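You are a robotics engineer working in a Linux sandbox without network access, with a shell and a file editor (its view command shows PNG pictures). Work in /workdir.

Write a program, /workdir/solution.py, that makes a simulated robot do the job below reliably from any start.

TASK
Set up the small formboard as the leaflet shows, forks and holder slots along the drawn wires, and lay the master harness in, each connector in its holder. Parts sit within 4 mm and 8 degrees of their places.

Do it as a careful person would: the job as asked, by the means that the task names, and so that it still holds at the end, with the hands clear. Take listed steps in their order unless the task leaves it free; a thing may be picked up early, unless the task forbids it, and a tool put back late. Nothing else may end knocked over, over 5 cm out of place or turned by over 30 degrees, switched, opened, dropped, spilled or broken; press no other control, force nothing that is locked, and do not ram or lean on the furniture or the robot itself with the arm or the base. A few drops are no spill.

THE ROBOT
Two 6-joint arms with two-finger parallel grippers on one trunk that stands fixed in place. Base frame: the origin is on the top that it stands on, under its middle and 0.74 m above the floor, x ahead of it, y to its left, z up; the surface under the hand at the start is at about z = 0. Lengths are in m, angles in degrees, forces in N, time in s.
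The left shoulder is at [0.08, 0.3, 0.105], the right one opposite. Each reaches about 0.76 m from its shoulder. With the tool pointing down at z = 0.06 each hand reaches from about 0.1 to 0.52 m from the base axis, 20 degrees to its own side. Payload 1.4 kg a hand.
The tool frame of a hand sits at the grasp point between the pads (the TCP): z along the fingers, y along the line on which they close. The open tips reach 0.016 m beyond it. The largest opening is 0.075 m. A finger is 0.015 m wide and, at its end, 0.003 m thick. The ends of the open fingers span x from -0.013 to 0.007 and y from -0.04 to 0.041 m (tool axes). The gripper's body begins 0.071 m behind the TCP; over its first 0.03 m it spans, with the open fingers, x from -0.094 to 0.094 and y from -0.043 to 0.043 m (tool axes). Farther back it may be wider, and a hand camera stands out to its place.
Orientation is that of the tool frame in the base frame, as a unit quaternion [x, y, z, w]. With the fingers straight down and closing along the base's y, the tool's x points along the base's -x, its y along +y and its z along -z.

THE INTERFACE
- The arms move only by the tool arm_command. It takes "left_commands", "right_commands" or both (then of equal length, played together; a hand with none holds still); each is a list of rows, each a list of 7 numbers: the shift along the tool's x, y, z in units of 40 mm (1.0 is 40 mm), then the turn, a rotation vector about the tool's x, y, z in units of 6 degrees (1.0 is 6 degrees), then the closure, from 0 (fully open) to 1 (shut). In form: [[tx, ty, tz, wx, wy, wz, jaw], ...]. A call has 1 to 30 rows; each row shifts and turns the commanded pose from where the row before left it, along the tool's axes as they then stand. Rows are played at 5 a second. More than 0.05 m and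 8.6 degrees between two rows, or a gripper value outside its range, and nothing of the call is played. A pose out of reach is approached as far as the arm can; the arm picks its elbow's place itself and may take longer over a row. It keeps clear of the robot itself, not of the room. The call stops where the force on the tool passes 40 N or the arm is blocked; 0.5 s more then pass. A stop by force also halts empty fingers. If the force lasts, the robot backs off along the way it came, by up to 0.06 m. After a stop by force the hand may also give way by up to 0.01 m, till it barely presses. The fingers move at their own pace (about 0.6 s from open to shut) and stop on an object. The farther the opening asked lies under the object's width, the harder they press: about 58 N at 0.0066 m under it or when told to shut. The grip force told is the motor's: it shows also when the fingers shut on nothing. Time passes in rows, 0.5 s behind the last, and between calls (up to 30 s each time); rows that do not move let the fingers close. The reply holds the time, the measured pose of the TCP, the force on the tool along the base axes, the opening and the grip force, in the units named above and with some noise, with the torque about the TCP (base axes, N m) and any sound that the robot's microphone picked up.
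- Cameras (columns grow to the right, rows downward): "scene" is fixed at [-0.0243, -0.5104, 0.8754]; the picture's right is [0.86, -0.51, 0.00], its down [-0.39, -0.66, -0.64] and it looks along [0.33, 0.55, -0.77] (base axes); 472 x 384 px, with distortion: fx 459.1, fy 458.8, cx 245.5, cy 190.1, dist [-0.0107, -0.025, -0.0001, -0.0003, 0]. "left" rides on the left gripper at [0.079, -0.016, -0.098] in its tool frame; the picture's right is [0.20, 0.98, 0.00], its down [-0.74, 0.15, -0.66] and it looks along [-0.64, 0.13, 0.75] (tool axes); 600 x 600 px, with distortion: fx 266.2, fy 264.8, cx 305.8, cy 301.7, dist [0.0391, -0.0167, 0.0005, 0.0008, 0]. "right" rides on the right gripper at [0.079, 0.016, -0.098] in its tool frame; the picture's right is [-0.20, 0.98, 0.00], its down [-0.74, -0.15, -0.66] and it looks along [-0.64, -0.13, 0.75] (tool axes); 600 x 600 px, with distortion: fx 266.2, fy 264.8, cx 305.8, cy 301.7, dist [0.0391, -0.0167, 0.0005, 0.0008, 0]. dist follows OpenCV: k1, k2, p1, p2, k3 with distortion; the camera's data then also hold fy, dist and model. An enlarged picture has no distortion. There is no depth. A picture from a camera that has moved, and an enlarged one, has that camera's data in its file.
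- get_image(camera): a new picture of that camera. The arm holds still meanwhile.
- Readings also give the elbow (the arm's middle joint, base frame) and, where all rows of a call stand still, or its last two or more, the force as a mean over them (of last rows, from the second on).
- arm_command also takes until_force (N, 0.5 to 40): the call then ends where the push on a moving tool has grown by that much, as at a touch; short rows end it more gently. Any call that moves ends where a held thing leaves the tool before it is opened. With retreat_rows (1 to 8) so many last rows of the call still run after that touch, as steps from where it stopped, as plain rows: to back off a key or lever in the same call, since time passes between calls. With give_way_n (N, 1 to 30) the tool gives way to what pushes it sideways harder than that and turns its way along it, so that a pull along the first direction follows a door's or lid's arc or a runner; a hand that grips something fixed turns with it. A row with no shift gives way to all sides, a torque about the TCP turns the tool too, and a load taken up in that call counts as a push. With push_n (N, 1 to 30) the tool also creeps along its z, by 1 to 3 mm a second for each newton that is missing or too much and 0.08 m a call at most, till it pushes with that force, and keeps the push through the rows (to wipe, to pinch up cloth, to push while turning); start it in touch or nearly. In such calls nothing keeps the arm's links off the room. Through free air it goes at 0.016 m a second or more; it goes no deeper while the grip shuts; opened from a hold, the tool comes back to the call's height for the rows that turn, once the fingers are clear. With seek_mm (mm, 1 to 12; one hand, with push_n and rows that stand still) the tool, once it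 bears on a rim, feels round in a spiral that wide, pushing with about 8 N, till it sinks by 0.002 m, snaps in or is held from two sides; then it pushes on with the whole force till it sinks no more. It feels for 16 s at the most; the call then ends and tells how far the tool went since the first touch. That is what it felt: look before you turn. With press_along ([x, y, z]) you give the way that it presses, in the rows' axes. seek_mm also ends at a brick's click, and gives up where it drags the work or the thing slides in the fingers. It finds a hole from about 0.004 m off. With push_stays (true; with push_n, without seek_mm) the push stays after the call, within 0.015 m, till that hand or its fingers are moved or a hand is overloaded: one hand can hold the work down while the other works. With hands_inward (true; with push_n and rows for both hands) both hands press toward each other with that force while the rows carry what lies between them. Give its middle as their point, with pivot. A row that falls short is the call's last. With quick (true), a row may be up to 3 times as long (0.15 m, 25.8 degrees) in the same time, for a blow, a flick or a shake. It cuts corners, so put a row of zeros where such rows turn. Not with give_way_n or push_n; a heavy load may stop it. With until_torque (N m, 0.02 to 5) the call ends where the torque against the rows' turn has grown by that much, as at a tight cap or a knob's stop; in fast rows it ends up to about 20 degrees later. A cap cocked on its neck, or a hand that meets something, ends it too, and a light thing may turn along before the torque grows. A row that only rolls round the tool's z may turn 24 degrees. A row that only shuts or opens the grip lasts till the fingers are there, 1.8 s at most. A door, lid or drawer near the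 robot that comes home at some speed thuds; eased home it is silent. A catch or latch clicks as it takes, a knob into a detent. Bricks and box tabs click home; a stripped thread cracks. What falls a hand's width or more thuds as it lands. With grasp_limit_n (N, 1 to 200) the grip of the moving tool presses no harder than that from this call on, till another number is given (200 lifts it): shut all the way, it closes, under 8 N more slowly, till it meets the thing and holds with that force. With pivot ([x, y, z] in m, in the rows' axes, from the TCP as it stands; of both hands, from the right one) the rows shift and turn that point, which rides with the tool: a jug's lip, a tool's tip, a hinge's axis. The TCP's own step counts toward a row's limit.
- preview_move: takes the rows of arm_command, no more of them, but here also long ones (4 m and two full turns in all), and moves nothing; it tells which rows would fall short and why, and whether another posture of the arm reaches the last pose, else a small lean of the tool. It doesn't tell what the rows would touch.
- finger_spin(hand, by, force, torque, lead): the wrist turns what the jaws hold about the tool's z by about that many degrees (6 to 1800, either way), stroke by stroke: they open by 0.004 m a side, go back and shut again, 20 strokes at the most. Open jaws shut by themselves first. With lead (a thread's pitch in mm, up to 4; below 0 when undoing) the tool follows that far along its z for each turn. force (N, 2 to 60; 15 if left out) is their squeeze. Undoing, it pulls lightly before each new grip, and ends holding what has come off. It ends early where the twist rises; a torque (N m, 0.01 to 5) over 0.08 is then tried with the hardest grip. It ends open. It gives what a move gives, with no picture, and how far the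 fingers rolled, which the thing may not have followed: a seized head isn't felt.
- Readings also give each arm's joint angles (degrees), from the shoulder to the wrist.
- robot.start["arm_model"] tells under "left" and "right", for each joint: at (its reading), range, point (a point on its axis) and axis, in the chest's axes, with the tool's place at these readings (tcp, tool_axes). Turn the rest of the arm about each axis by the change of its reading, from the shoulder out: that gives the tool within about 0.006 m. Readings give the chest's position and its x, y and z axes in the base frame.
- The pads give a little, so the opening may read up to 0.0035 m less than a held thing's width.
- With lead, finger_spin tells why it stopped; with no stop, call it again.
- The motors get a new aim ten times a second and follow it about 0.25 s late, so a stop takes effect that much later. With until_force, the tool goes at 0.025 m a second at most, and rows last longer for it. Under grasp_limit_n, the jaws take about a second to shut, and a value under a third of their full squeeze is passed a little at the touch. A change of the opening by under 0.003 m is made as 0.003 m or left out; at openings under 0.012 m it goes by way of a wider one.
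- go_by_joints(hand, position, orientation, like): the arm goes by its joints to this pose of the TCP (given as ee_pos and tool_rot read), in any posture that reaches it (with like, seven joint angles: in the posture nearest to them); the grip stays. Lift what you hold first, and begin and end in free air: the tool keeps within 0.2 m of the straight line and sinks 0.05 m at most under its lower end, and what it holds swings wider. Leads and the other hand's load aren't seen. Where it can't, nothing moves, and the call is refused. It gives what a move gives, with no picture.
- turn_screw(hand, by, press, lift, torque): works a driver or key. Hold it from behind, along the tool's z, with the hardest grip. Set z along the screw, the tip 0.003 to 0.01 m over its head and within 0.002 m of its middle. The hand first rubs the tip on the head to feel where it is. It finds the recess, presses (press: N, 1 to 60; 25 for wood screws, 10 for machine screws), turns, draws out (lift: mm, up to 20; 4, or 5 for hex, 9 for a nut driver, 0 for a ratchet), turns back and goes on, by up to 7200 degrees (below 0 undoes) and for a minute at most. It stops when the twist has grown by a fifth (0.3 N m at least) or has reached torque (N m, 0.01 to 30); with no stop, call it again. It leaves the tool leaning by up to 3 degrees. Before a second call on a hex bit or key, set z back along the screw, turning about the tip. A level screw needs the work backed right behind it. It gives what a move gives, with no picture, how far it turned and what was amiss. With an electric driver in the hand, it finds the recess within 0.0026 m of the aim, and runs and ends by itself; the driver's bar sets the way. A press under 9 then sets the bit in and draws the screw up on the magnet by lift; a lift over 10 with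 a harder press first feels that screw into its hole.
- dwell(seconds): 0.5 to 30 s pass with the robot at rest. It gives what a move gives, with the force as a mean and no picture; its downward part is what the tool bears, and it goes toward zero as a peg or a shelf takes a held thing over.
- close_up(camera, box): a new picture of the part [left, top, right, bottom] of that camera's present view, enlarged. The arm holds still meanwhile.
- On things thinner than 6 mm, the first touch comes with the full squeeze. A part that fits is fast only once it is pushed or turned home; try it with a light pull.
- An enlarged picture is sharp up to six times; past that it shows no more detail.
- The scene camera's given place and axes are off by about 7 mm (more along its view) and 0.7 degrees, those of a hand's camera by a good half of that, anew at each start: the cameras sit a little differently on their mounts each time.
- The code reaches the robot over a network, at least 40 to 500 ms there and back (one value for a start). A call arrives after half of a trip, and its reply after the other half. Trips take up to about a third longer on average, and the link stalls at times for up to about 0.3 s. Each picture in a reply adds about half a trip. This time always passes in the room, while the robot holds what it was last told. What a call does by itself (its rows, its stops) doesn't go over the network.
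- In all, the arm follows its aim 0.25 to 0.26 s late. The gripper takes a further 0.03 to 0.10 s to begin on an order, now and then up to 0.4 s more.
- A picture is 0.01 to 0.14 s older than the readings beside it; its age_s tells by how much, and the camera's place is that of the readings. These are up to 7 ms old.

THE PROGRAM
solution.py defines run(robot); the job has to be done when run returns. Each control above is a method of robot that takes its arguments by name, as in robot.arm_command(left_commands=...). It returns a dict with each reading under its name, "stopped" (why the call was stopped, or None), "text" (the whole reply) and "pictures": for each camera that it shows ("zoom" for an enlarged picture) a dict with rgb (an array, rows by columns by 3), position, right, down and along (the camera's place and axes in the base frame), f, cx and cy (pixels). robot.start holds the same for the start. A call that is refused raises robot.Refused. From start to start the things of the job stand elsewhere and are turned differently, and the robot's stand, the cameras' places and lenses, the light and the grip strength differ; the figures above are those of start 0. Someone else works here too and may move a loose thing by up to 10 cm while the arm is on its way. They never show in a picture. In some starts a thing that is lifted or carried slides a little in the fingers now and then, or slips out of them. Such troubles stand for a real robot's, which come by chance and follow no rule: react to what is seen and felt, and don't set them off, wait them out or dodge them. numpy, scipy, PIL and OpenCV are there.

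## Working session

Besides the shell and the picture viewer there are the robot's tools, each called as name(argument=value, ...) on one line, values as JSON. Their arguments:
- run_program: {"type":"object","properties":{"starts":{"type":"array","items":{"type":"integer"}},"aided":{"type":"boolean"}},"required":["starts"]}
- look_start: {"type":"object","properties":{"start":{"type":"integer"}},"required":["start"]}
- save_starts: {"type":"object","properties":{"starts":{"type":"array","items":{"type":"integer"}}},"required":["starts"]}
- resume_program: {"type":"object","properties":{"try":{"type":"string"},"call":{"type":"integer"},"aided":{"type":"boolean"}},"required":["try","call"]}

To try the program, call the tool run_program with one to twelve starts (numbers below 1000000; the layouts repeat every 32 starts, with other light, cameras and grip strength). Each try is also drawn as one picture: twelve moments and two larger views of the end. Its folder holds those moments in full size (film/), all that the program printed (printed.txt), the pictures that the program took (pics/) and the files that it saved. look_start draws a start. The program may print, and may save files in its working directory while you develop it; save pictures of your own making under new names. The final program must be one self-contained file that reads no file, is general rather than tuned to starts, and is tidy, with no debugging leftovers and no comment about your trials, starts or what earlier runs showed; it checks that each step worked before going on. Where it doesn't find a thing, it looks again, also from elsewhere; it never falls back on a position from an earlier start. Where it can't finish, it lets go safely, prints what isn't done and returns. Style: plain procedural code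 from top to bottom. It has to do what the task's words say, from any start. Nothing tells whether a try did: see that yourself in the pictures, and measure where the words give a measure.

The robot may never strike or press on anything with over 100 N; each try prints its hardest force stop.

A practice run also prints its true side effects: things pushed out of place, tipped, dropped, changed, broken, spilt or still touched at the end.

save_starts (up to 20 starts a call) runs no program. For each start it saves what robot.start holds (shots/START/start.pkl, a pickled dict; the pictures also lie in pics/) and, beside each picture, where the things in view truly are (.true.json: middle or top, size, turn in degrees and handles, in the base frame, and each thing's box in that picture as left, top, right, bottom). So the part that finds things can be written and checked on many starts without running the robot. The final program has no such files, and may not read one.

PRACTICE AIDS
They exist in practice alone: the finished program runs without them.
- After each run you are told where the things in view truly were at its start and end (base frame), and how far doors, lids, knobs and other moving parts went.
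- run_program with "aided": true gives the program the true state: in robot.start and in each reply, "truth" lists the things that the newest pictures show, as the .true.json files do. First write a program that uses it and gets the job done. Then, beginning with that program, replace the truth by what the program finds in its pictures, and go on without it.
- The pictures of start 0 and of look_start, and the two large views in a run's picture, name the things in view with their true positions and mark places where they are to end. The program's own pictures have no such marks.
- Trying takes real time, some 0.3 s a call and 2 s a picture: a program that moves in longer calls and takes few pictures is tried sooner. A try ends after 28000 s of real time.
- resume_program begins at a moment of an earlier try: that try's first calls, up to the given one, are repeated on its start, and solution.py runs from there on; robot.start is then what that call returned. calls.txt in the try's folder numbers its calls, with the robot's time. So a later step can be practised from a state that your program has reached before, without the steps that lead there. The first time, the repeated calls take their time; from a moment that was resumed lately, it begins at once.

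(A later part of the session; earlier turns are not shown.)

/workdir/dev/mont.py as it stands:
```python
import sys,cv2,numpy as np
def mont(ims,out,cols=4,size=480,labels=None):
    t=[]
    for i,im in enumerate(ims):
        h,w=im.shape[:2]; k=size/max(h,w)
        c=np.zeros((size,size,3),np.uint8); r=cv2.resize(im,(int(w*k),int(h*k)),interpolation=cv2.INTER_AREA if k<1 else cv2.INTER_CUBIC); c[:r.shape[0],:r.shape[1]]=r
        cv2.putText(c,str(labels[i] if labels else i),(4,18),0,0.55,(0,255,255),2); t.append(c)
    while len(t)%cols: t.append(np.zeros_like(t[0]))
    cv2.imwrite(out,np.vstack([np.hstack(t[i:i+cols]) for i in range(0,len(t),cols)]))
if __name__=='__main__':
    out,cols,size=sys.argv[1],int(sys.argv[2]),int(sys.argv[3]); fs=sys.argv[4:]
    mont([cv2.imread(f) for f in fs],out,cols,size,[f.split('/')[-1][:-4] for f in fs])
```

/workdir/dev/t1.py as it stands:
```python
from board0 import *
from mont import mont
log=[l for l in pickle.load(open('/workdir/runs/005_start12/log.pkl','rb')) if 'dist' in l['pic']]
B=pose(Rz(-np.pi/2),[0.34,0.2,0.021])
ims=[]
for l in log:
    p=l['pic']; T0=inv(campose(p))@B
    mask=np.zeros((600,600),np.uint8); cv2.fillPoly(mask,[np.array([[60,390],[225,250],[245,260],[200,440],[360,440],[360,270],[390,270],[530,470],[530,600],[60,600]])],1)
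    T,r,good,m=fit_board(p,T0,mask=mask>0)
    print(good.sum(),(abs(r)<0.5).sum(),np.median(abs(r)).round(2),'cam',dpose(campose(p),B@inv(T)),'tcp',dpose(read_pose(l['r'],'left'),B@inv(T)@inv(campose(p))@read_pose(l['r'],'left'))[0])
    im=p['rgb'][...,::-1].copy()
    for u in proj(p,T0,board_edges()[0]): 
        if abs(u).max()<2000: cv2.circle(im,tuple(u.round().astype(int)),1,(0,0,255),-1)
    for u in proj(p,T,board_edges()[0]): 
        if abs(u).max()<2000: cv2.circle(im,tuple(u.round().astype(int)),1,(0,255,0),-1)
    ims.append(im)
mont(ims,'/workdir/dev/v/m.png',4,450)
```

```bash
cd /workdir/dev; cat src/11* src/12* src/19*; cat tails/t1.py; cat rec.py; cat build.py
```

```text
# ---------------------------------------------------------------- planning a move

LIFTS = np.array([0, 10, 22, 38, 55, 72]) * MM
LEAST_GAP, LEAST_CLEARANCE = 3.5 * MM, 1.2 * MM
EXTRA_MOVE, UNKNOWN_WAY_ON = 2.5, 12.0


def way_up(tools):
    """The poses through which the tool leaves a grasp: straight up, and then backward too."""
    ways = np.repeat(tools[..., None, :, :], len(LIFTS), -3)
    ways[..., 2, 3] += LIFTS
    ways[..., :2, 3] -= 0.7 * np.maximum(LIFTS - 0.038, 0)[:, None] * ways[..., :2, 2]
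    return ways


def stance_clearance(arm, tools, widths, gap, obstacles):
    """How clear the arm stays at each grasp and on its way there, and the room left in its joints."""
    joints = joints_for(arm, way_up(tools))
    room = joint_room(joints).min(1)
    clearance = np.where(room > 0, 0.03, -1.0)
    for step, opened in [(0, 1), (0, 0), (1, 0)] + [(step, 1) for step in range(1, len(LIFTS))]:
        alive = np.flatnonzero(clearance > 0)
        for part in np.array_split(alive, len(alive) // 400 + 1) if len(alive) else []:
            clearance[part] = np.minimum(clearance[part], arm_clearance(
                arm, joints[part, step], obstacles, widths[part] + 2 * gap * opened))
    return clearance, room


def stance_costs(arm, poses, holds, obstacles):
    """What it costs to stand at each of a thing's poses with each hold; infinite where that can't be."""
    tools = (poses[:, None] @ holds.poses).reshape(-1, 4, 4)
    widths, costs = np.tile(holds.widths, len(poses)), np.full(len(tools), np.inf)
    likely = (tools[:, 2, 2] < -0.3) & (np.abs(tools[:, 2, 1]) < 0.85)
    likely[likely] = joint_room(joints_for(arm, tools[likely])) > 0
    if likely.any():
        clearance, room = stance_clearance(arm, tools[likely], widths[likely], LEAST_GAP, obstacles)
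        costs[likely] = np.where(clearance < LEAST_CLEARANCE, np.inf, 2.5 * np.maximum(1 - clearance / 0.008, 0) ** 2
                                 + np.maximum(1 - room / (8 * DEG), 0) + 2 * np.abs(tools[likely, 2, 1]))
    return costs.reshape(len(poses), len(holds.poses))


def some_of(holds, chosen):
    return Record(poses=holds.poses[chosen], widths=holds.widths[chosen], costs=holds.costs[chosen])


def holds_at(arm, pose, holds, obstacles):
    """Those of the holds that an arm can take on a thing at this pose, with that cost added."""
    costs = holds.costs + stance_costs(arm, pose[None], holds, obstacles)[0]
    return some_of(Record(poses=holds.poses, widths=holds.widths, costs=costs), np.isfinite(costs))


def varied(holds, count):
    """A few of the holds: cheap ones that differ from each other."""
    costs, chosen = holds.costs.copy(), []
    while len(chosen) < min(count, len(costs)):
        chosen.append(costs.argmin())
        distance, angle = pose_gap(holds.poses[chosen[-1]], holds.poses)
        costs += 3 * np.exp(-(distance / 0.007) ** 2 - (angle / (16 * DEG)) ** 2)
        costs[chosen[-1]] = np.inf
    return some_of(holds, np.array(chosen, int))


def hole_stops(job, thing, plate, hole, count):
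    """The ways in which a thing can sit in a hole, as stops: each has a plate and a pose on it."""
    return [Record(plate=plate, pose=hole @ turn(Z, 2 * np.pi * index / count), place=None, cost=0.0)
            for index in range(count)]


def place_stops(job, thing, place):
    kind, x, y, angle = place
    pose = shift(x * MM, y * MM, HARNESS_ON_BOARD * (kind == "harness")) @ turn(Z, angle * DEG)
    stops = hole_stops(job, thing, "board", pose, KINDS[kind].symmetry)
    for stop in stops:
        stop.place = place
    return stops


def stop_poses(job, stops):
    return np.array([stop.pose if stop.plate is None else getattr(job, stop.plate) @ stop.pose for stop in stops])


def has_room(kind, poses, obstacles, margin):
    """Whether a thing at each pose would keep this far from everything but what it rests on."""
    balls = KINDS[kind].balls
    return box_clearance(carry(poses, balls[:, :3]), balls[:, 3], obstacles) > margin


def on_table(job, kind, poses):
    inland = cv2.erode(job.table, np.ones((15, 15), np.uint8), borderValue=0).astype(np.float32)
    return map_values(inland, poses, KINDS[kind].balls[::6, :3] / MM).min(1) > 0.5


def floor_obstacles(job, thing):
    bases = [obstacle for arm in job.arms.values() for obstacle in base_boxes(arm)]
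    return ROBOT_BOXES + bases + leaflet_boxes(job) + plate_boxes(job) + thing_boxes(others_than(job, thing))


def waiting_stops(job, thing):
    """Where a thing can wait to be grasped anew: a part in a free hole, the harness on the table."""
    if thing.kind == "harness":
        x, y, angle = grid(np.arange(0.2, 0.46, 0.06), np.arange(-0.4, 0.7, 0.05), np.arange(0, 360, 20) * DEG)
        poses = shift(x, y, HARNESS_ON_TABLE) @ turn(Z, angle)
        poses = poses[on_table(job, "harness", poses) & has_room("harness", poses, floor_obstacles(job, thing), 0.02)]
        return [Record(plate=None, pose=pose, place=None, cost=2 * length(pose[:3, 3] - thing.pose[:3, 3])) for pose in poses]
    stops = [stop for plate, hole in holes(job) for stop in hole_stops(job, thing, plate, hole, 4)]
    poses = stop_poses(job, stops)
    free = has_room(thing.kind, poses, thing_boxes(others_than(job, thing)), 0.012)
    for stop in stops:
        stop.cost = 0.5 * (stop.plate == "board")
    return [stop for stop, pose, fits in zip(stops, poses, free) if fits and length(pose[:3, 3] - thing.pose[:3, 3]) > 0.01]


def lying_stops(job, thing, spins):
    """Free spots on the table where a part could lie with its peg pointing away from an arm."""
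    corners, stops = np.vstack(KINDS[thing.kind].shape.pieces), []
    for arm in job.arms.values():
        bearing, reach, swing = grid(np.arange(-100, 101, 8) * DEG, np.arange(0.2, 0.56, 0.04), np.array([-45, 0, 45]) * DEG)
        spots = shift(*ARM_BASE[arm.side][:2, 3]) @ turn(Z, bearing) @ shift(reach) @ turn(Z, swing)
        runway = np.array([(x, y, 0.0) for x in (0.02, -0.02, -0.06, -0.1, -0.14) for y in (-0.015, 0.015)])
        clearance = box_clearance(carry(spots, runway), np.full(len(runway), 0.012), floor_obstacles(job, thing))
        costs = 100 * (0.03 - clearance) + 2 * length(spots[:, :3, 3] - thing.pose[:3, 3]) + np.abs(swing) / 2
        costs[(clearance < 0.005) | ~on_table(job, thing.kind, spots)] = np.inf
        for index, spin in itertools.product(np.argsort(costs)[:12], spins):
            pose = spots[index] @ turn(Y, -90 * DEG) @ turn(Z, spin) @ shift(*-KINDS[thing.kind].middle)
            if np.isfinite(costs[index]):
                stops.append(Record(plate=None, pose=shift(z=-carry(pose, corners)[:, 2].min()) @ pose, place=None,
                                    cost=costs[index], arm=arm))
    return stops


def cheapest_move(job, thing, options, stops, onward=0.0):
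    """The cheapest of the options (an arm and its holds) that takes a thing to one of the stops, or None."""
    best = None
    for arm, holds in options if stops else []:
        costs = holds.costs + stance_costs(arm, stop_poses(job, stops), holds, obstacles_for(job, arm, [thing]))
        costs = costs + np.reshape(onward + np.array([stop.cost for stop in stops]), (-1, 1))
        if costs.size and costs.min() < (np.inf if best is None else best.cost):
            stop, hold = np.unravel_index(costs.argmin(), costs.shape)
            best = Record(thing=thing, arm=arm, grasp=holds.poses[hold], width=holds.widths[hold], stop=stops[stop],
                          cost=costs.min())
    return best


def pick_options(job, thing):
    return [(arm, holds_at(arm, thing.pose, KINDS[thing.kind].grasps, obstacles_for(job, arm, [thing])))
            for arm in job.arms.values()]


def move_by_waiting_stop(job, thing, options, place):
    """The best move to a stop from which the thing can go on to its place."""
    stops = waiting_stops(job, thing)
    onward = np.full(len(stops), UNKNOWN_WAY_ON)
    for arm in job.arms.values() if stops else []:
        obstacles = obstacles_for(job, arm, [thing])
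        for goal in stop_poses(job, place_stops(job, thing, place)[:1 if thing.kind == "post" else 2]):
            holds = varied(holds_at(arm, goal, KINDS[thing.kind].grasps, obstacles), 10)
            costs = holds.costs + stance_costs(arm, stop_poses(job, stops), holds, obstacles)
            onward = np.minimum(onward, costs.min(1, initial=np.inf))
    options = [(arm, varied(holds, 30)) for arm, holds in options]
    return cheapest_move(job, thing, options, stops, onward + EXTRA_MOVE * (1 + thing.moves))


def move_by_lying_stop(job, thing, options):
    """The best move that lays a part down where it can be grasped so as to stand it up."""
    options = [(arm, varied(holds, 12)) for arm, holds in options]
    spins = {round(np.arctan2(pose[0, 1], pose[1, 1]) / DEG) % 180 for _, holds in options for pose in holds.poses}
    stops = lying_stops(job, thing, np.array([spin + flip for spin in spins for flip in (0, 180)]) * DEG)
    grasps = KINDS[thing.kind].grasps
    steep = some_of(grasps, np.abs(grasps.poses[:, 2, 2] + np.cos(40 * DEG)) < 0.01)
    onward = [holds_at(stop.arm, stop.pose, some_of(steep, np.abs((stop.pose @ steep.poses)[:, 2, 1]) < 0.1),
                       obstacles_for(job, stop.arm, [thing])).costs.min(initial=np.inf) for stop in stops]
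    return cheapest_move(job, thing, options, stops, np.array(onward) + UNKNOWN_WAY_ON + EXTRA_MOVE * (1 + thing.moves))


def plan_move(job, thing, options, places):
    """The next move for a thing: straight to one of the places if that is good enough, else to a stop."""
    if not any(len(holds.costs) for _, holds in options):
        return None
    moves = [cheapest_move(job, thing, options, [stop for place in places for stop in place_stops(job, thing, place)])]
    least = min(holds.costs.min(initial=np.inf) for _, holds in options)
    if moves[0] is None or moves[0].cost > least + 1.5 + EXTRA_MOVE * (1 + thing.moves):
        moves.append(move_by_waiting_stop(job, thing, options, places[0]))
    if not any(moves) and thing.kind != "harness":
        moves.append(move_by_lying_stop(job, thing, options))
    return min(filter(None, moves), key=lambda move: move.cost, default=None)


# ---------------------------------------------------------------- taking a thing up

GAPS = np.array([8 * MM, 5.5 * MM, LEAST_GAP])
FINE_REACHES = (20, 14, 9, 6, 4, 3, 2)


def in_axes_of(pose, covariance):
    """A covariance that is given along the outer axes, in the axes of this pose."""
    turned = np.kron(np.eye(2), pose[:3, :3])
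    return turned.T @ covariance @ turned


def refit(job, arm, thing, covariance):
    """Measure a thing anew from where the arm stands; None if it isn't where it was."""
    covariance = in_axes_of(thing.pose, covariance)
    if thing.kind == "harness":
        picture = take_picture(job, arm)
        view = harness_view(job, picture, plate_boxes(job) + thing_boxes(others_than(job, thing)))
        fit = fit_shape([view], KINDS["harness"].shape, thing.pose, covariance, (8, 6, 4, 3, 2))
        keep(job, "refit", picture=picture, thing=thing, pose=fit.pose)  # DEV
        note(job, "  refit", round(fit.match, 2), round(fit.count), mmdeg(inverse(thing.pose) @ fit.pose))  # DEV
        return fit.pose if fit.match > 0.3 and fit.count > 60 else None
    picture = take_picture(job, arm, middle_of(thing), 0.1)
    view = part_view(job, picture, thing.kind, middle_of(thing), others_than(job, thing))
    fit = fit_part([view], thing.kind, thing.pose, covariance, FINE_REACHES)
    keep(job, "refit", picture=picture, thing=thing, pose=fit.pose)  # DEV
    note(job, "  refit", round(fit.match, 2), round(fit.count), round(fit.cover), mmdeg(inverse(thing.pose) @ fit.pose))  # DEV
    return fit.pose if fit.match > 0.45 and fit.count > 40 else None


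def widest_gap(job, arm, thing, tool, width):
    """The widest gap beside a thing with which the fingers keep clear at a grasp, and how clear."""
    clearance = np.array([stance_clearance(arm, tool[None], np.array([width]), gap, obstacles_for(job, arm, [thing]))[0][0]
                          for gap in GAPS])
    best = np.argmax(np.minimum(clearance, GAPS / 2))
    return GAPS[best], clearance[best]


def is_holding(job, arm):
    return job.reply[arm.side + "_width"] > max(arm.opening - 6 * MM, 2.5 * MM)


def take_up(job, move):
    """Look at a thing from above, grasp it and lift it; return whether it is in the hand."""
    arm, thing = move.arm, move.thing
    use_arm(job, arm)
    above = joints_for(arm, way_up(thing.pose @ move.grasp)[-1])
    is_roomy = arm_clearance(arm, above[None], obstacles_for(job, arm), FULL_OPENING)[0] > TRAVEL_MARGIN
    arm.opening = FULL_OPENING if is_roomy else move.width + 2 * LEAST_GAP
    if not travel(job, arm, above):
        note(job, "  no way")  # DEV
        return False
    pose = refit(job, arm, thing, spread([3 * MM, 3 * MM, 0.8 * MM], [1.5 * DEG, 1.5 * DEG, 4 * DEG]))
    if pose is None:
        job.things = others_than(job, thing)
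        return False
    thing.pose = pose
    way = way_up(pose @ move.grasp)
    gap, clearance = widest_gap(job, arm, thing, way[0], move.width)
    note(job, "  gap", gap, round(clearance * 1000, 1))  # DEV
    if clearance < 0:
        return False
    set_opening(job, arm, move.width + 2 * gap)
    stopped = follow(job, arm, way[:1:-1])
    note(job, "  above", state(job, arm, way[2]))  # DEV
    settle(job, arm, way[2])
    note(job, "  settled", state(job, arm, way[2]))  # DEV
    stopped = stopped or follow(job, arm, way[:1], 0.2)
    note(job, "  down", state(job, arm, way[0]))  # DEV
    if stopped or settle(job, arm, way[0]) > 4 * MM:
        follow(job, arm, way[1:])
        return False
    note(job, "  settled", state(job, arm, way[0]))  # DEV
    job.things, arm.load, thing.in_hand = others_than(job, thing), thing, inverse(move.grasp)
    set_opening(job, arm, move.width)
    note(job, "  shut", state(job, arm, way[0]))  # DEV
    follow(job, arm, way[1:3], 0.15)
    follow(job, arm, way[3:])
    note(job, "  lifted", state(job, arm, way[-1]))  # DEV
    if not is_holding(job, arm):
        arm.load = None
    return arm.load is not None


def measure_load(job, arm):
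    """Find how a thing lies in the fingers; return whether the picture shows it there."""
    thing, tool = arm.load, tool_of(arm)
    covariance = in_axes_of(thing.in_hand, spread([2.5 * MM, 1.2 * MM, 2.5 * MM], [1.5 * DEG, 5 * DEG, 1.5 * DEG]))
    if thing.kind == "harness":
        picture = take_picture(job, arm)
        fits = [fit_shape([harness_view(job, picture, [])], KINDS["harness"].shape, tool_of(arm) @ thing.in_hand, covariance, FINE_REACHES)]
        fits[0].score = fits[0].count
    else:
        picture = take_picture(job, arm, carry_point(tool @ thing.in_hand, [0, 0, 0.01]), 0.08)
        guess = tool_of(arm) @ thing.in_hand
        view = part_view(job, picture, thing.kind, carry_point(guess, KINDS[thing.kind].middle))
        spins = (0, -30, 30) if thing.kind == "post" else (0,)
        covariance[5, 5] += (thing.kind == "post") * (20 * DEG) ** 2
        fits = [fit_part([view], thing.kind, guess @ turn(Z, spin * DEG), covariance, (28, *FINE_REACHES)) for spin in spins]
    fit = max(fits, key=lambda fit: fit.score)
    keep(job, "load", picture=picture, thing=thing, pose=fit.pose)  # DEV
    note(job, "  load", round(fit.match, 2), round(fit.count), mmdeg(inverse(tool_of(arm) @ thing.in_hand) @ fit.pose))  # DEV
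    if fit.match > 0.4:
        thing.in_hand = inverse(tool_of(arm)) @ fit.pose
    return fit.match > 0.4


# ---------------------------------------------------------------- putting a thing down

def measure_plate(job, arm, plate):
    """Where the board or the block is, as this arm sees it from here."""
    picture, pose = take_picture(job, arm), getattr(job, plate)
    view = plate_view(job, picture, screens(job, picture) + thing_boxes(job.things))
    fit = fit_shape([view], BOARD if plate == "board" else BLOCK, pose, spread(2 * MM, 0.5 * DEG), (8, 6, 4, 3, 2, 2))
    keep(job, "plate", picture=picture, plate=plate, pose=fit.pose)  # DEV
    note(job, "  plate", round(fit.match, 2), round(fit.count), mmdeg(inverse(pose) @ fit.pose))  # DEV
    return fit.pose if fit.match > 0.5 and fit.count > 60 else pose


def let_go(job, arm, pose):
    """Open the fingers from a thing that rests at this pose, and lift the hand away."""
    thing, way = arm.load, way_up(tool_of(arm))
    gap, _ = widest_gap(job, arm, thing, way[0], arm.opening)
    arm.load = None
    set_opening(job, arm, arm.opening + 2 * gap)
    note(job, "  opened", gap, state(job, arm, way[0]))  # DEV
    follow(job, arm, way[1:4], 0.25)
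    follow(job, arm, way[4:], 0.5)
    thing.pose, thing.moves = pose, thing.moves + 1
    job.things.append(thing)


def put_down(job, arm, stop):
    """Take what the hand holds to a stop and leave it there; return whether that worked."""
    thing, seat = arm.load, stop_poses(job, [stop])[0]
    way = way_up(seat @ inverse(thing.in_hand))
    if not travel(job, arm, joints_for(arm, way[-1])) or not is_holding(job, arm):
        return False
    entry = 0.0 if stop.plate is None else 27 * MM if thing.kind == "harness" else PEG_LENGTH * MM
    follow(job, arm, [*way[-2:3:-1], shift(z=entry + 10 * MM) @ way[0]])
    measure_load(job, arm)
    if stop.plate is not None:
        seat = measure_plate(job, arm, stop.plate) @ stop.pose
    goal = seat @ inverse(thing.in_hand)
    follow(job, arm, [shift(z=entry + 3 * MM) @ goal], 0.2)
    note(job, "  entry", state(job, arm, shift(z=entry + 3 * MM) @ goal))  # DEV
    settle(job, arm, shift(z=entry + 3 * MM) @ goal, 0.5 * MM)
    note(job, "  settled", state(job, arm, shift(z=entry + 3 * MM) @ goal))  # DEV
    for height in np.linspace(entry, 0, 5)[1:]:
        play(job, arm, [np.append(-tool_of(arm)[2, :3] * (entry + 3 * MM) / 8, np.zeros(3))] * 2 + [np.zeros(6)] * 3)
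        note(job, "  in", state(job, arm, goal))  # DEV
    if stop.plate is not None:
        play(job, arm, [np.zeros(6)] * 6, push_n=10.0, press_along=(-tool_of(arm)[2, :3]).tolist())
        note(job, "  pushed", state(job, arm, goal))  # DEV
    thing.place = stop.place
    let_go(job, arm, stop_poses(job, [stop])[0])
    refit(job, arm, thing, spread([1 * MM, 1 * MM, 3 * MM], [2 * DEG, 2 * DEG, 4 * DEG]))
    return True


# ---------------------------------------------------------------- the job

def new_job(robot):
    return Record(robot=robot, reply=robot.start, arms={side: new_arm(robot.start, side) for side in SIDES},
                  random=np.random.default_rng(0), board=None, block=None, leaflet=None, table=None,
                  things=[], sightings=[], pictures=[])


def run(robot):
    job = new_job(robot)
    for arm in job.arms.values():
        if not calibrate_arm(job, arm):
            print("Nothing is done: the board wasn't found.")
            return
def run(robot):
    job=new_job(Recorder(robot))
    for arm in job.arms.values():
        ok=calibrate_arm(job,arm)
    find_block(job); find_leaflet(job)
    for arm in list(job.arms.values())[::-1]:
        survey(job,arm,3.0)
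    if job.block is None: find_block(job)
    if job.leaflet is None: find_leaflet(job)
    find_table(job); find_missing(job)
    say(job,'missing',missing_kinds(job),time.process_time()); save_job(job,'job.pkl')
    for step in STEPS+[[('harness',0,0,0)]]:
        for n in range(10):
            todo=[p for p in step if p not in [t.place for t in job.things]]
            things=[(t,pick_options(job,t)) for t in job.things if t.place is None and t.kind in [p[0] for p in todo]]
            m=None
            for t,o in sorted(things,key=lambda p:min(h.costs.min(initial=99) for _,h in p[1])-100*(p[0].moves>0)):
                m=plan_move(job,t,o,[p for p in todo if p[0]==t.kind])
                if m: break
            if m is None: break
            note(job,describe(job,m))
            if take_up(job,m):
                measure_load(job,m.arm)
                hold=Record(poses=inverse(t.in_hand)[None],widths=np.array([m.width]),costs=np.zeros(1))
                m2=plan_move(job,t,[(m.arm,hold)],[p for p in todo if p[0]==t.kind]) or m
                note(job,' ',describe(job,m2))
                if not put_down(job,m.arm,m2.stop):
                    say(job,'put failed'); return
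    for arm in job.arms.values(): park(job,arm)
    say(job,'end',[(t.kind) for t in job.things if t.place is None],missing_kinds(job),time.process_time())
# ---- dev only: recording and replay
import pickle, os, time, sys, json, glob, traceback
class Recorder:
    def __init__(self, robot):
        self.robot=robot; self.start=robot.start; self.Refused=robot.Refused; self.n=0; self.truth=robot.start.get('truth')
        self.alltruth=list(self.truth or []); self.f=open('rec.pkl','wb'); pickle.dump(dict(robot.start),self.f); self.t=0; self.cpu=time.process_time()
    def __getattr__(self,name):
        def call(**k):
            self.n+=1
            try: r=getattr(self.robot,name)(**k)
            except self.Refused as e:
                pickle.dump((name,k,str(e)),self.f); self.f.flush(); raise
            light=dict(r); self.t=r.get('t',self.t)
            if r.get('truth') is not None: self.truth=r['truth']; self.alltruth+=r['truth']
            light['pictures']={c:{**p,'rgb':None} for c,p in r.get('pictures',{}).items()}
            pickle.dump((name,k,light),self.f); self.f.flush()
            return r
        return call
class EndOfLog(BaseException): pass
class Replay:
    class Refused(Exception): pass
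    def __init__(self,folder,strict=False,stop=None):
        self.folder=folder; self.log=[]; self.n=0; self.t=0; self.strict=strict; self.stop=stop; self.drift=False
        with open(folder+'/rec.pkl','rb') as f:
            self.start=pickle.load(f)
            while True:
                try: self.log.append(pickle.load(f))
                except Exception: break
        self.truth=self.start.get('truth')
    def reply(self,n):
        r=self.log[n-1][2]
        if isinstance(r,str): raise self.Refused(r)
        r=dict(r); r['pictures']={c:{**p,'rgb':cv2.imread(f'{self.folder}/pics/{n:03d}_{c}.png')[...,::-1].copy()} for c,p in r['pictures'].items()}
        return r
    def __getattr__(self,name):
        def call(**k):
            if self.n>=len(self.log) or self.n==self.stop: raise EndOfLog()
            self.n+=1; nm,kk,r=self.log[self.n-1]
            if nm!=name or set(kk)!=set(k): print('replay diverged at',self.n,nm,name); raise EndOfLog()
            if kk!=k and not self.drift: self.drift=True; print('replay: arguments differ from call',self.n)
            r=self.reply(self.n); self.t=r.get('t',self.t)
            if r.get('truth') is not None: self.truth=r['truth']
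            return r
        return call
def save_job(job,name):
    robot=job.robot; job.robot=None; pickle.dump(job,open(name,'wb')); job.robot=robot
def say(job,*a):
    print(f'[{job.robot.n} {job.robot.t:.0f}s]',*a,flush=True)
def mmdeg(T):
    t=to_twist(T); return np.r_[t[:3]*1000,t[3:]/DEG].round(1).tolist()
def note(job,*a):
    """to log.txt only"""
    line=' '.join(map(str,(f'[{getattr(job.robot,"n",0)} {getattr(job.robot,"t",0):.0f}s]',)+a))
    if isinstance(job.robot,Recorder): open('log.txt','a').write(line+'\n')
    else: print(line)
def keep(job,name,**k):
    """save light data of one vision step for offline work"""
    if isinstance(job.robot,Recorder):
        robot,pics=job.robot,job.pictures; job.robot=None; job.pictures=[]
        os.makedirs('k',exist_ok=True); pickle.dump(Record(job=job,**k),open(f'k/{robot.n:04d}_{name}.pkl','wb')); job.robot,job.pictures=robot,pics
def describe(job,m):
    T=m.thing.pose@m.grasp; S=stop_poses(job,[m.stop])[0]; U=S@m.grasp
    tl=lambda T:round(np.degrees(np.arccos(np.clip(-T[2,2],-1,1)))*(-1 if T[2,0]>0 else 1))
    return f"{m.thing.kind} {np.round(m.thing.pose[:3,3],3)} t{np.degrees(np.arccos(m.thing.pose[2,2].clip(-1,1))):.0f} {m.arm.side[0]} w{m.width*1000:.0f} tool {tl(T)}>{tl(U)} -> {m.stop.place or m.stop.plate} {np.round(S[:2,3],2)} c{m.cost:.1f}"
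def state(job,arm,goal):
    d=tool_of(arm)[:3,3]-goal[:3,3]; r=job.reply
    extra=[l for l in r['text'].splitlines() if not l.startswith(('t:','left_','right_','chest'))]
    return f"off {np.round(d*1000,1)} ang {pose_gap(tool_of(arm),goal)[1]/DEG:.1f} F {r[arm.side+'_force']} w {r[arm.side+'_width']} {extra or ''}"
"""build.py [tail]  -> solution.py (with dev tail if given); always writes dev/sol.py. Lines ending in '# DEV' are dropped for final."""
import glob,sys
src=''.join(open(f).read() for f in sorted(glob.glob('/workdir/dev/src/*.py')))
open('/workdir/dev/sol.py','w').write(src)
if len(sys.argv)>1:
    if sys.argv[1]!='final':
        src+='\n\n'+open('/workdir/dev/rec.py').read()+'\n\n'+open('/workdir/dev/tails/'+sys.argv[1]+'.py').read()
    else:
        src=''.join(l for l in src.splitlines(True) if not l.rstrip().endswith('# DEV'))
    open('/workdir/solution.py','w').write(src)
```

```bash
cd /workdir; ls runs; ls runs/010_start1 | head -20; head -70 runs/010_start1/log.txt | cut -c1-260; cat dev/plantest.py; cat dev/kview.py; cat dev/dbg.py; cat dev/ed.py; df -h . | tail -1
```

```text
002_start1
004_start10
005_start12
006_start12
007_start10
007_start42
007_start74
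008_start18
008_start19
008_start23
009_start10
009_start11
009_start14
009_start24
009_start5
009_start6
010_start1
010_start3
calls.txt
film
film.png
job.pkl
k
log.txt
pics
printed.txt
rec.pkl
solution.py
[153 433s] fork [ 0.259 -0.313  0.014] t0 r w23 tool 20>20 -> ('fork', 112, 0, 0) [0.32 0.09] c0.5
[155 440s]   refit 0.86 242 428 [-0.7, 0.8, 0.1, -0.1, 0.8, 0.4]
[155 440s]   gap 0.008 13.4
[157 445s]   above off [-0.4  0.2 -0.3] ang 0.3 F [-0.2, -0.2, 0.3] w 0.039 ["right joints allow a turn about the tool's z of: [10.0, -230.0]"]
[157 445s]   settled off [-0.4  0.2 -0.3] ang 0.3 F [-0.2, -0.2, 0.3] w 0.039 ["right joints allow a turn about the tool's z of: [10.0, -230.0]"]
[158 447s]   down off [0.1 2.2 0.4] ang 0.2 F [-0.6, -0.6, 0.6] w 0.039 ["right joints allow a turn about the tool's z of: [10.0, -230.0]"]
[161 452s]   settled off [-0.1  0.3 -0.6] ang 0.3 F [-0.1, 0.6, -0.9] w 0.039 ["right joints allow a turn about the tool's z of: [10.0, -230.0]"]
[162 454s]   shut off [-0.1  0.3 -0.6] ang 0.3 F [-0.5, 0.1, 0.3] w 0.0223 ["right joints allow a turn about the tool's z of: [10.0, -230.0]"]
[164 458s]   lifted off [ 1.5 -1.4 -1.6] ang 0.4 F [-0.6, -0.8, -1.9] w 0.0223 ["right joints allow a turn about the tool's z of: [10.0, -240.0]"]
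[165 458s]   load 0.72 110 [-0.7, -0.7, 1.3, -0.7, 0.9, 0.1]
[165 458s]   fork [ 0.258 -0.314  0.014] t1 r w23 tool 20>19 -> ('fork', 112, 0, 0) [0.32 0.09] c0.1
[169 471s]   load 0.57 90 [0.5, -0.1, -0.6, 0.4, -1.2, 0.1]
[170 471s]   plate 0.88 583 [-1.5, -1.5, 0.1, -0.1, -0.1, 0.2]
[171 474s]   entry off [-0.9 -1.7 -0.5] ang 0.5 F [3.6, 4.0, 0.6] w 0.0221 ["right joints allow a turn about the tool's z of: [160.0, -80.0]"]
[174 479s]   settled off [0.6 0.4 0. ] ang 0.2 F [1.3, 1.0, 0.4] w 0.0221 ["right joints allow a turn about the tool's z of: [160.0, -80.0]"]
[175 481s]   in off [ 0.6 -0.1 14. ] ang 0.2 F [-0.4, -0.1, 0.1] w 0.0221 ["right joints allow a turn about the tool's z of: [160.0, -80.0]"]
[176 483s]   in off [-0.4 -1.1  9.3] ang 0.5 F [1.2, -0.8, 1.0] w 0.0221 ["right joints allow a turn about the tool's z of: [160.0, -80.0]"]
[177 485s]   in off [-0.8 -1.   5.1] ang 0.5 F [0.8, 0.5, 1.1] w 0.0221 ["right joints allow a turn about the tool's z of: [160.0, -80.0]"]
[178 487s]   in off [-0.7 -0.9  0.8] ang 0.5 F [1.7, 1.0, 2.8] w 0.0221 ["right joints allow a turn about the tool's z of: [150.0, -80.0]"]
[179 489s]   pushed off [-0.6 -1.2 -0.4] ang 0.4 F [1.3, 0.3, 11.2] w 0.0221 ["right joints allow a turn about the tool's z of: [150.0, -80.0]"]
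[180 491s]   opened 0.008 off [ 1.1  2.  -3.3] ang 0.6 F [-0.8, -1.0, 0.5] w 0.039 ["right joints allow a turn about the tool's z of: [150.0, -80.0]"]
[183 495s]   refit 0.53 104 193 [0.9, 0.8, -0.6, 0.2, -3.5, -1.6]
[183 495s] fork [ 0.068 -0.162  0.014] t0 r w23 tool 30>30 -> ('fork', 30, 0, 0) [0.32 0.17] c1.5
[185 502s]   refit 0.84 213 439 [1.6, 1.9, -0.2, 0.2, -0.6, 0.1]
[185 502s]   gap 0.008 7.6
[187 507s]   above off [-1.8 -1.2 -0.1] ang 0.4 F [-0.4, 0.4, 0.2] w 0.039 ["right joints allow a turn about the tool's z of: [60.0, -10.0]"]
[190 511s]   settled off [ 0.6 -0.7  1.1] ang 0.2 F [-1.0, -0.8, 0.2] w 0.039 ["right joints allow a turn about the tool's z of: [60.0, -10.0]"]
[191 514s]   down off [-0.2  0.8  0.1] ang 0.3 F [0.6, 0.7, 0.1] w 0.039 ["right joints allow a turn about the tool's z of: [60.0, -10.0]"]
[191 514s]   settled off [-0.2  0.8  0.1] ang 0.3 F [0.6, 0.7, 0.1] w 0.039 ["right joints allow a turn about the tool's z of: [60.0, -10.0]"]
[192 515s]   shut off [0.  0.3 0.2] ang 0.3 F [1.2, -0.6, -0.3] w 0.0221 ["right joints allow a turn about the tool's z of: [60.0, -10.0]"]
[194 520s]   lifted off [-0.7 -0.1  1. ] ang 0.6 F [-0.9, -0.8, -0.4] w 0.0221 ["right joints allow a turn about the tool's z of: [230.0, -10.0]"]
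[195 520s]   load 0.68 112 [-0.7, 0.5, -0.6, -0.2, -3.3, 0.1]
[195 520s]   fork [ 0.066 -0.163  0.014] t1 r w23 tool 27>27 -> block [ 0.28 -0.08] c3.0
[198 528s]   load 0.57 93 [-0.5, 0.2, 0.2, 0.2, -0.0, -0.4]
[199 528s]   plate 0.93 294 [-0.6, 0.9, -0.5, 0.0, 0.0, 0.2]
[200 532s]   entry off [-1.5 -1.3 -0.3] ang 0.2 F [1.0, 0.5, 0.6] w 0.0221 ["right joints allow a turn about the tool's z of: [170.0, -70.0]"]
[203 536s]   settled off [-0.   0.6  0.9] ang 0.3 F [-0.1, -0.2, -0.4] w 0.0221 ["right joints allow a turn about the tool's z of: [180.0, -70.0]"]
[204 538s]   in off [-0.2  0.6 14.1] ang 0.4 F [-0.6, -1.0, 0.6] w 0.0221 ["right joints allow a turn about the tool's z of: [180.0, -70.0]"]
[205 540s]   in off [-0.3  1.  10.1] ang 0.4 F [0.1, -1.0, 0.9] w 0.0221 ["right joints allow a turn about the tool's z of: [180.0, -70.0]"]
[206 542s]   in off [-0.6  0.4  5.7] ang 0.4 F [-1.3, -0.2, -0.6] w 0.0221 ["right joints allow a turn about the tool's z of: [180.0, -70.0]"]
[207 544s]   in off [-0.3  1.1  2.5] ang 0.3 F [0.1, 0.5, -0.6] w 0.0221 ["right joints allow a turn about the tool's z of: [180.0, -70.0]"]
[208 546s]   pushed off [-0.   0.9 -0.6] ang 0.2 F [-2.8, -4.0, 14.4] w 0.0221 ["right joints allow a turn about the tool's z of: [180.0, -70.0]"]
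[209 548s]   opened 0.008 off [-0.3 -0.6 -4. ] ang 0.4 F [-0.3, -0.6, 1.9] w 0.039 ["right joints allow a turn about the tool's z of: [180.0, -70.0]"]
[212 552s]   refit 0.85 195 435 [0.4, -0.5, -0.1, -0.1, -0.4, -0.1]
[212 552s] fork [ 0.282 -0.079  0.021] t0 r w23 tool 30>30 -> ('fork', 30, 0, 0) [0.32 0.17] c0.6
[214 557s]   refit 0.91 189 442 [0.8, -0.4, -0.2, -0.2, -0.5, -0.0]
[214 557s]   gap 0.008 10.6
[216 562s]   above off [-0.3 -0.8 -0.5] ang 0.2 F [0.4, -0.4, 0.6] w 0.039 ["right joints allow a turn about the tool's z of: [180.0, -70.0]"]
[217 564s]   settled off [0.6 0.5 0.1] ang 0.2 F [-2.0, -0.7, -0.7] w 0.039 ["right joints allow a turn about the tool's z of: [180.0, -70.0]"]
[218 566s]   down off [-0.   0.9  1.3] ang 0.2 F [-0.5, 0.3, -0.2] w 0.039 ["right joints allow a turn about the tool's z of: [180.0, -70.0]"]
[220 569s]   settled off [ 0.1 -0.  -0.5] ang 0.2 F [-0.1, -0.8, 1.0] w 0.039 ["right joints allow a turn about the tool's z of: [180.0, -70.0]"]
[221 570s]   shut off [-0.4  0.4 -0.3] ang 0.4 F [-0.1, -0.6, 0.1] w 0.0222 ["right joints allow a turn about the tool's z of: [180.0, -70.0]"]
[223 575s]   lifted off [-0.6  0.6 -0.4] ang 0.3 F [-0.5, 0.4, -0.8] w 0.0221 ["right joints allow a turn about the tool's z of: [180.0, -60.0]"]
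[224 575s]   load 0.6 100 [0.4, 0.6, -0.1, 0.3, -1.1, 0.2]
[224 575s]   fork [ 0.282 -0.078  0.021] t1 r w23 tool 29>29 -> ('fork', 30, 0, 0) [0.32 0.17] c0.1
[227 581s]   load 0.54 93 [0.2, 0.1, 0.2, -0.1, -2.2, -0.2]
[228 581s]   plate 0.93 554 [-1.6, -1.3, 0.4, -0.1, -0.0, 0.2]
[229 585s]   entry off [-0.1  0.2  2.8] ang 0.5 F [-0.6, -1.9, -0.8] w 0.0221 ["right joints allow a turn about the tool's z of: [150.0, -90.0]"]
[231 588s]   settled off [-0.2  0.2  0.4] ang 0.1 F [-1.6, -3.1, -1.3] w 0.0221 ["right joints allow a turn about the tool's z of: [150.0, -90.0]"]
[232 590s]   in off [ 0.4  0.4 11. ] ang 0.3 F [2.0, 3.1, 0.6] w 0.0221 ["right joints allow a turn about the tool's z of: [150.0, -90.0]"]
[233 592s]   in off [0.5 0.5 7.5] ang 0.2 F [0.6, 1.6, 1.5] w 0.0221 ["right joints allow a turn about the tool's z of: [150.0, -90.0]"]
[234 594s]   in off [0.7 0.6 3.6] ang 0.3 F [0.7, 1.6, -0.2] w 0.0221 ["right joints allow a turn about the tool's z of: [150.0, -90.0]"]
[235 596s]   in off [0.5 0.5 0.8] ang 0.4 F [2.1, 3.0, 3.3] w 0.0221 ["right joints allow a turn about the tool's z of: [150.0, -90.0]"]
[236 598s]   pushed off [-0.3  0.6 -2.4] ang 0.3 F [-2.0, -4.9, 10.3] w 0.0221 ["right joints allow a turn about the tool's z of: [150.0, -90.0]"]
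[237 600s]   opened 0.008 off [ 0.  -0.6 -5.6] ang 0.4 F [-1.3, -0.8, 1.7] w 0.039 ["right joints allow a turn about the tool's z of: [150.0, -90.0]"]
[239 603s]   refit 0.54 135 228 [-0.0, -1.0, -0.2, 0.1, 2.8, -1.5]
[239 603s] fork [ 0.515 -0.145  0.014] t0 r w23 tool 40>40 -> ('fork', -35, 0, 0) [0.32 0.23] c1.3
[241 609s]   refit 0.86 247 475 [1.0, 0.6, 0.6, -0.2, -0.7, 0.2]
[241 609s]   gap 0.008 21.9
[243 614s]   above off [-0.4 -2.2  0.7] ang 0.3 F [-0.4, -0.4, 1.3] w 0.039 ["right joints allow a turn about the tool's z of: [150.0, -90.0]"]
import time; t0=time.time()
exec(open('/workdir/dev/dbg.py').read())
print(time.time()-t0,{k:len(v.grasps.poses) for k,v in KINDS.items()})
PARK={s:np.array([20*(1 if s=='left' else -1),-35,110,80,0,0])*DEG for s in SIDES}
def describe(m):
    T=m.thing.pose@m.grasp; S=stop_poses(job,[m.stop])[0]; U=S@m.grasp
    tl=lambda T:round(np.degrees(np.arccos(-T[2,2]))*(-1 if T[2,0]>0 else 1))
    return f"{m.thing.kind} {np.round(m.thing.pose[:2,3],2)} t{np.degrees(np.arccos(m.thing.pose[2,2].clip(-1,1))):.0f} {m.arm.side[0]} w{m.width*1000:.0f} tool {tl(T)}>{tl(U)} -> {m.stop.place or m.stop.plate} {np.round(S[:2,3],2)} c{m.cost:.1f}"
for r in map(int,sys.argv[1:]):
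    job=load_job(f'/workdir/runs/009_start{r}/job.pkl')
    job.board[2,3]=BOARD_TOP*MM; job.block[2,3]=BLOCK_TOP*MM
    if job.leaflet is None: find_leaflet(job)
    find_table(job); find_harness(job)
    for _,kind,t,pose,m in pickle.load(open(f'/tmp/fits{r}.pkl','rb')):
        if m>0.3: job.things.append(Record(kind=kind,pose=at_rest(job,kind,pose),place=None,moves=0))
    for s in SIDES: job.arms[s].joints=PARK[s]
    print('start',r,missing_kinds(job))
    for step in STEPS+[[('harness',0,0,0)]]:
        todo=list(step)
        for n in range(20):
            t0=time.time(); moves=[]
            for th in job.things:
                pl=[p for p in todo if p[0]==th.kind]
                if th.place is None and pl: moves.append(plan_move(job,th,pick_options(job,th),pl))
            m=min(filter(None,moves),key=lambda m:m.cost-100*(m.thing.moves>0),default=None)
            if m is None: 
                if moves: print('  STUCK',[(t.kind,np.round(t.pose[:3,3],2)) for t in job.things if t.place is None and t.kind in [p[0] for p in todo]])
                break
            print('  ',describe(m),'%.1fs'%(time.time()-t0),flush=True)
            m.thing.pose=stop_poses(job,[m.stop])[0]; m.thing.moves+=1; m.thing.place=m.stop.place
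            if m.stop.place: todo.remove(m.stop.place)
exec(open('/workdir/dev/dbg.py').read())
def truth_at(R,n):
    return R.log[n-1][2].get('truth') or []
def kload(run,n): return pickle.load(open(glob.glob(f'/workdir/runs/{run}/k/{n:04d}_*.pkl')[0],'rb'))
if __name__=='__main__':
    run=sys.argv[1]; R=Replay('/workdir/runs/'+run); ims=[];labels=[]
    for n in map(int,sys.argv[2:]):
        k=kload(run,n); shape=KINDS[k.thing.kind].shape if hasattr(k,'thing') else (BOARD if k.plate=='board' else BLOCK)
        ims.append(draw_shape(k.picture,shape,k.pose))
        near=sorted(truth_at(R,n),key=lambda t:length(np.array(t['centre'])-k.pose[:3,3]))[:1]
        labels.append(f"{n} tilt {np.degrees(np.arccos(k.pose[2,2])):.1f} "+''.join(f"true {t['tilt']} yaw {t['yaw']}/{heading(k.pose)/DEG:.1f}" for t in near))
    show(ims,3,500,labels)
import sys; sys.path.insert(0,'/workdir/dev')
src=open('/workdir/dev/sol.py').read()+open('/workdir/dev/rec.py').read()
exec(compile(src,'/workdir/dev/solrec.py','exec'))
open('/workdir/dev/solrec.py','w').write(src)
from mont import mont
np.set_printoptions(suppress=True,linewidth=200)
def load_job(f): return pickle.load(open(f,'rb'))
def draw_fit(picture,fit,im=None,k=1):
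    im=picture.rgb[...,::-1].copy() if im is None else im
    if fit is None: return im
    ss=[s for s in fit.sights if np.allclose(s.view.camera,camera_of(picture),atol=2e-3) and s.view.f==picture.f] or fit.sights[:len(fit.sights)==1]
    for p,m in (zip(ss[0].edges.pixels,ss[0].edges.matched) if ss else []):
        cv2.circle(im,(int(p[0]*8),int(p[1]*8)),8*k,(0,255,0) if m>0.4 else (255,0,255),-1,cv2.LINE_AA,3)
    return im
def draw_shape(picture,shape,pose,im=None,col=(0,255,255),k=1):
    im=picture.rgb[...,::-1].copy() if im is None else im
    local=inverse(camera_of(picture))@pose
    idx,_,_=visible_edges(shape,local); P=carry(local,shape.points[idx]); P=P[P[:,2]>0.02]
    for p in np.clip(project(picture,P),-999,1999): cv2.circle(im,(int(p[0]*8),int(p[1]*8)),6*k,col,-1,cv2.LINE_AA,3)
    return im
def show(ims,cols=4,size=450,labels=None,out='/workdir/dev/v/m.png'): mont(ims,out,cols,size,labels)
def sub(p,a,b):
    p='/workdir/dev/src/'+p; s=open(p).read(); assert s.count(a)==1,(p,a,s.count(a)); open(p,'w').write(s.replace(a,b))
def swap(p,name,new):
    """replace the top-level function `name` in file p"""
    import re
    p='/workdir/dev/src/'+p; s=open(p).read()
    m=re.search(r'^def '+name+r'\(.*?(?=^\S|\Z)',s.replace('\ndef '+name+'(','\ndef '+name+'(',1),re.S|re.M)
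    i=s.index('def '+name+'('); j=i+1
    m=re.search(r'\n\n+(?=\S)|\Z',s[i:]); 
    while m.end()<len(s)-i and s[i+m.end()] in ' ': m=re.search(r'\n\n+(?=\S)|\Z',s[i:],m.end())
    tail=s[i+m.start():]
    open(p,'w').write(s[:i]+new.strip('\n')+(tail if tail.strip() else '\n'))
/dev/vda        252G  3.5G   78G   5% /
```

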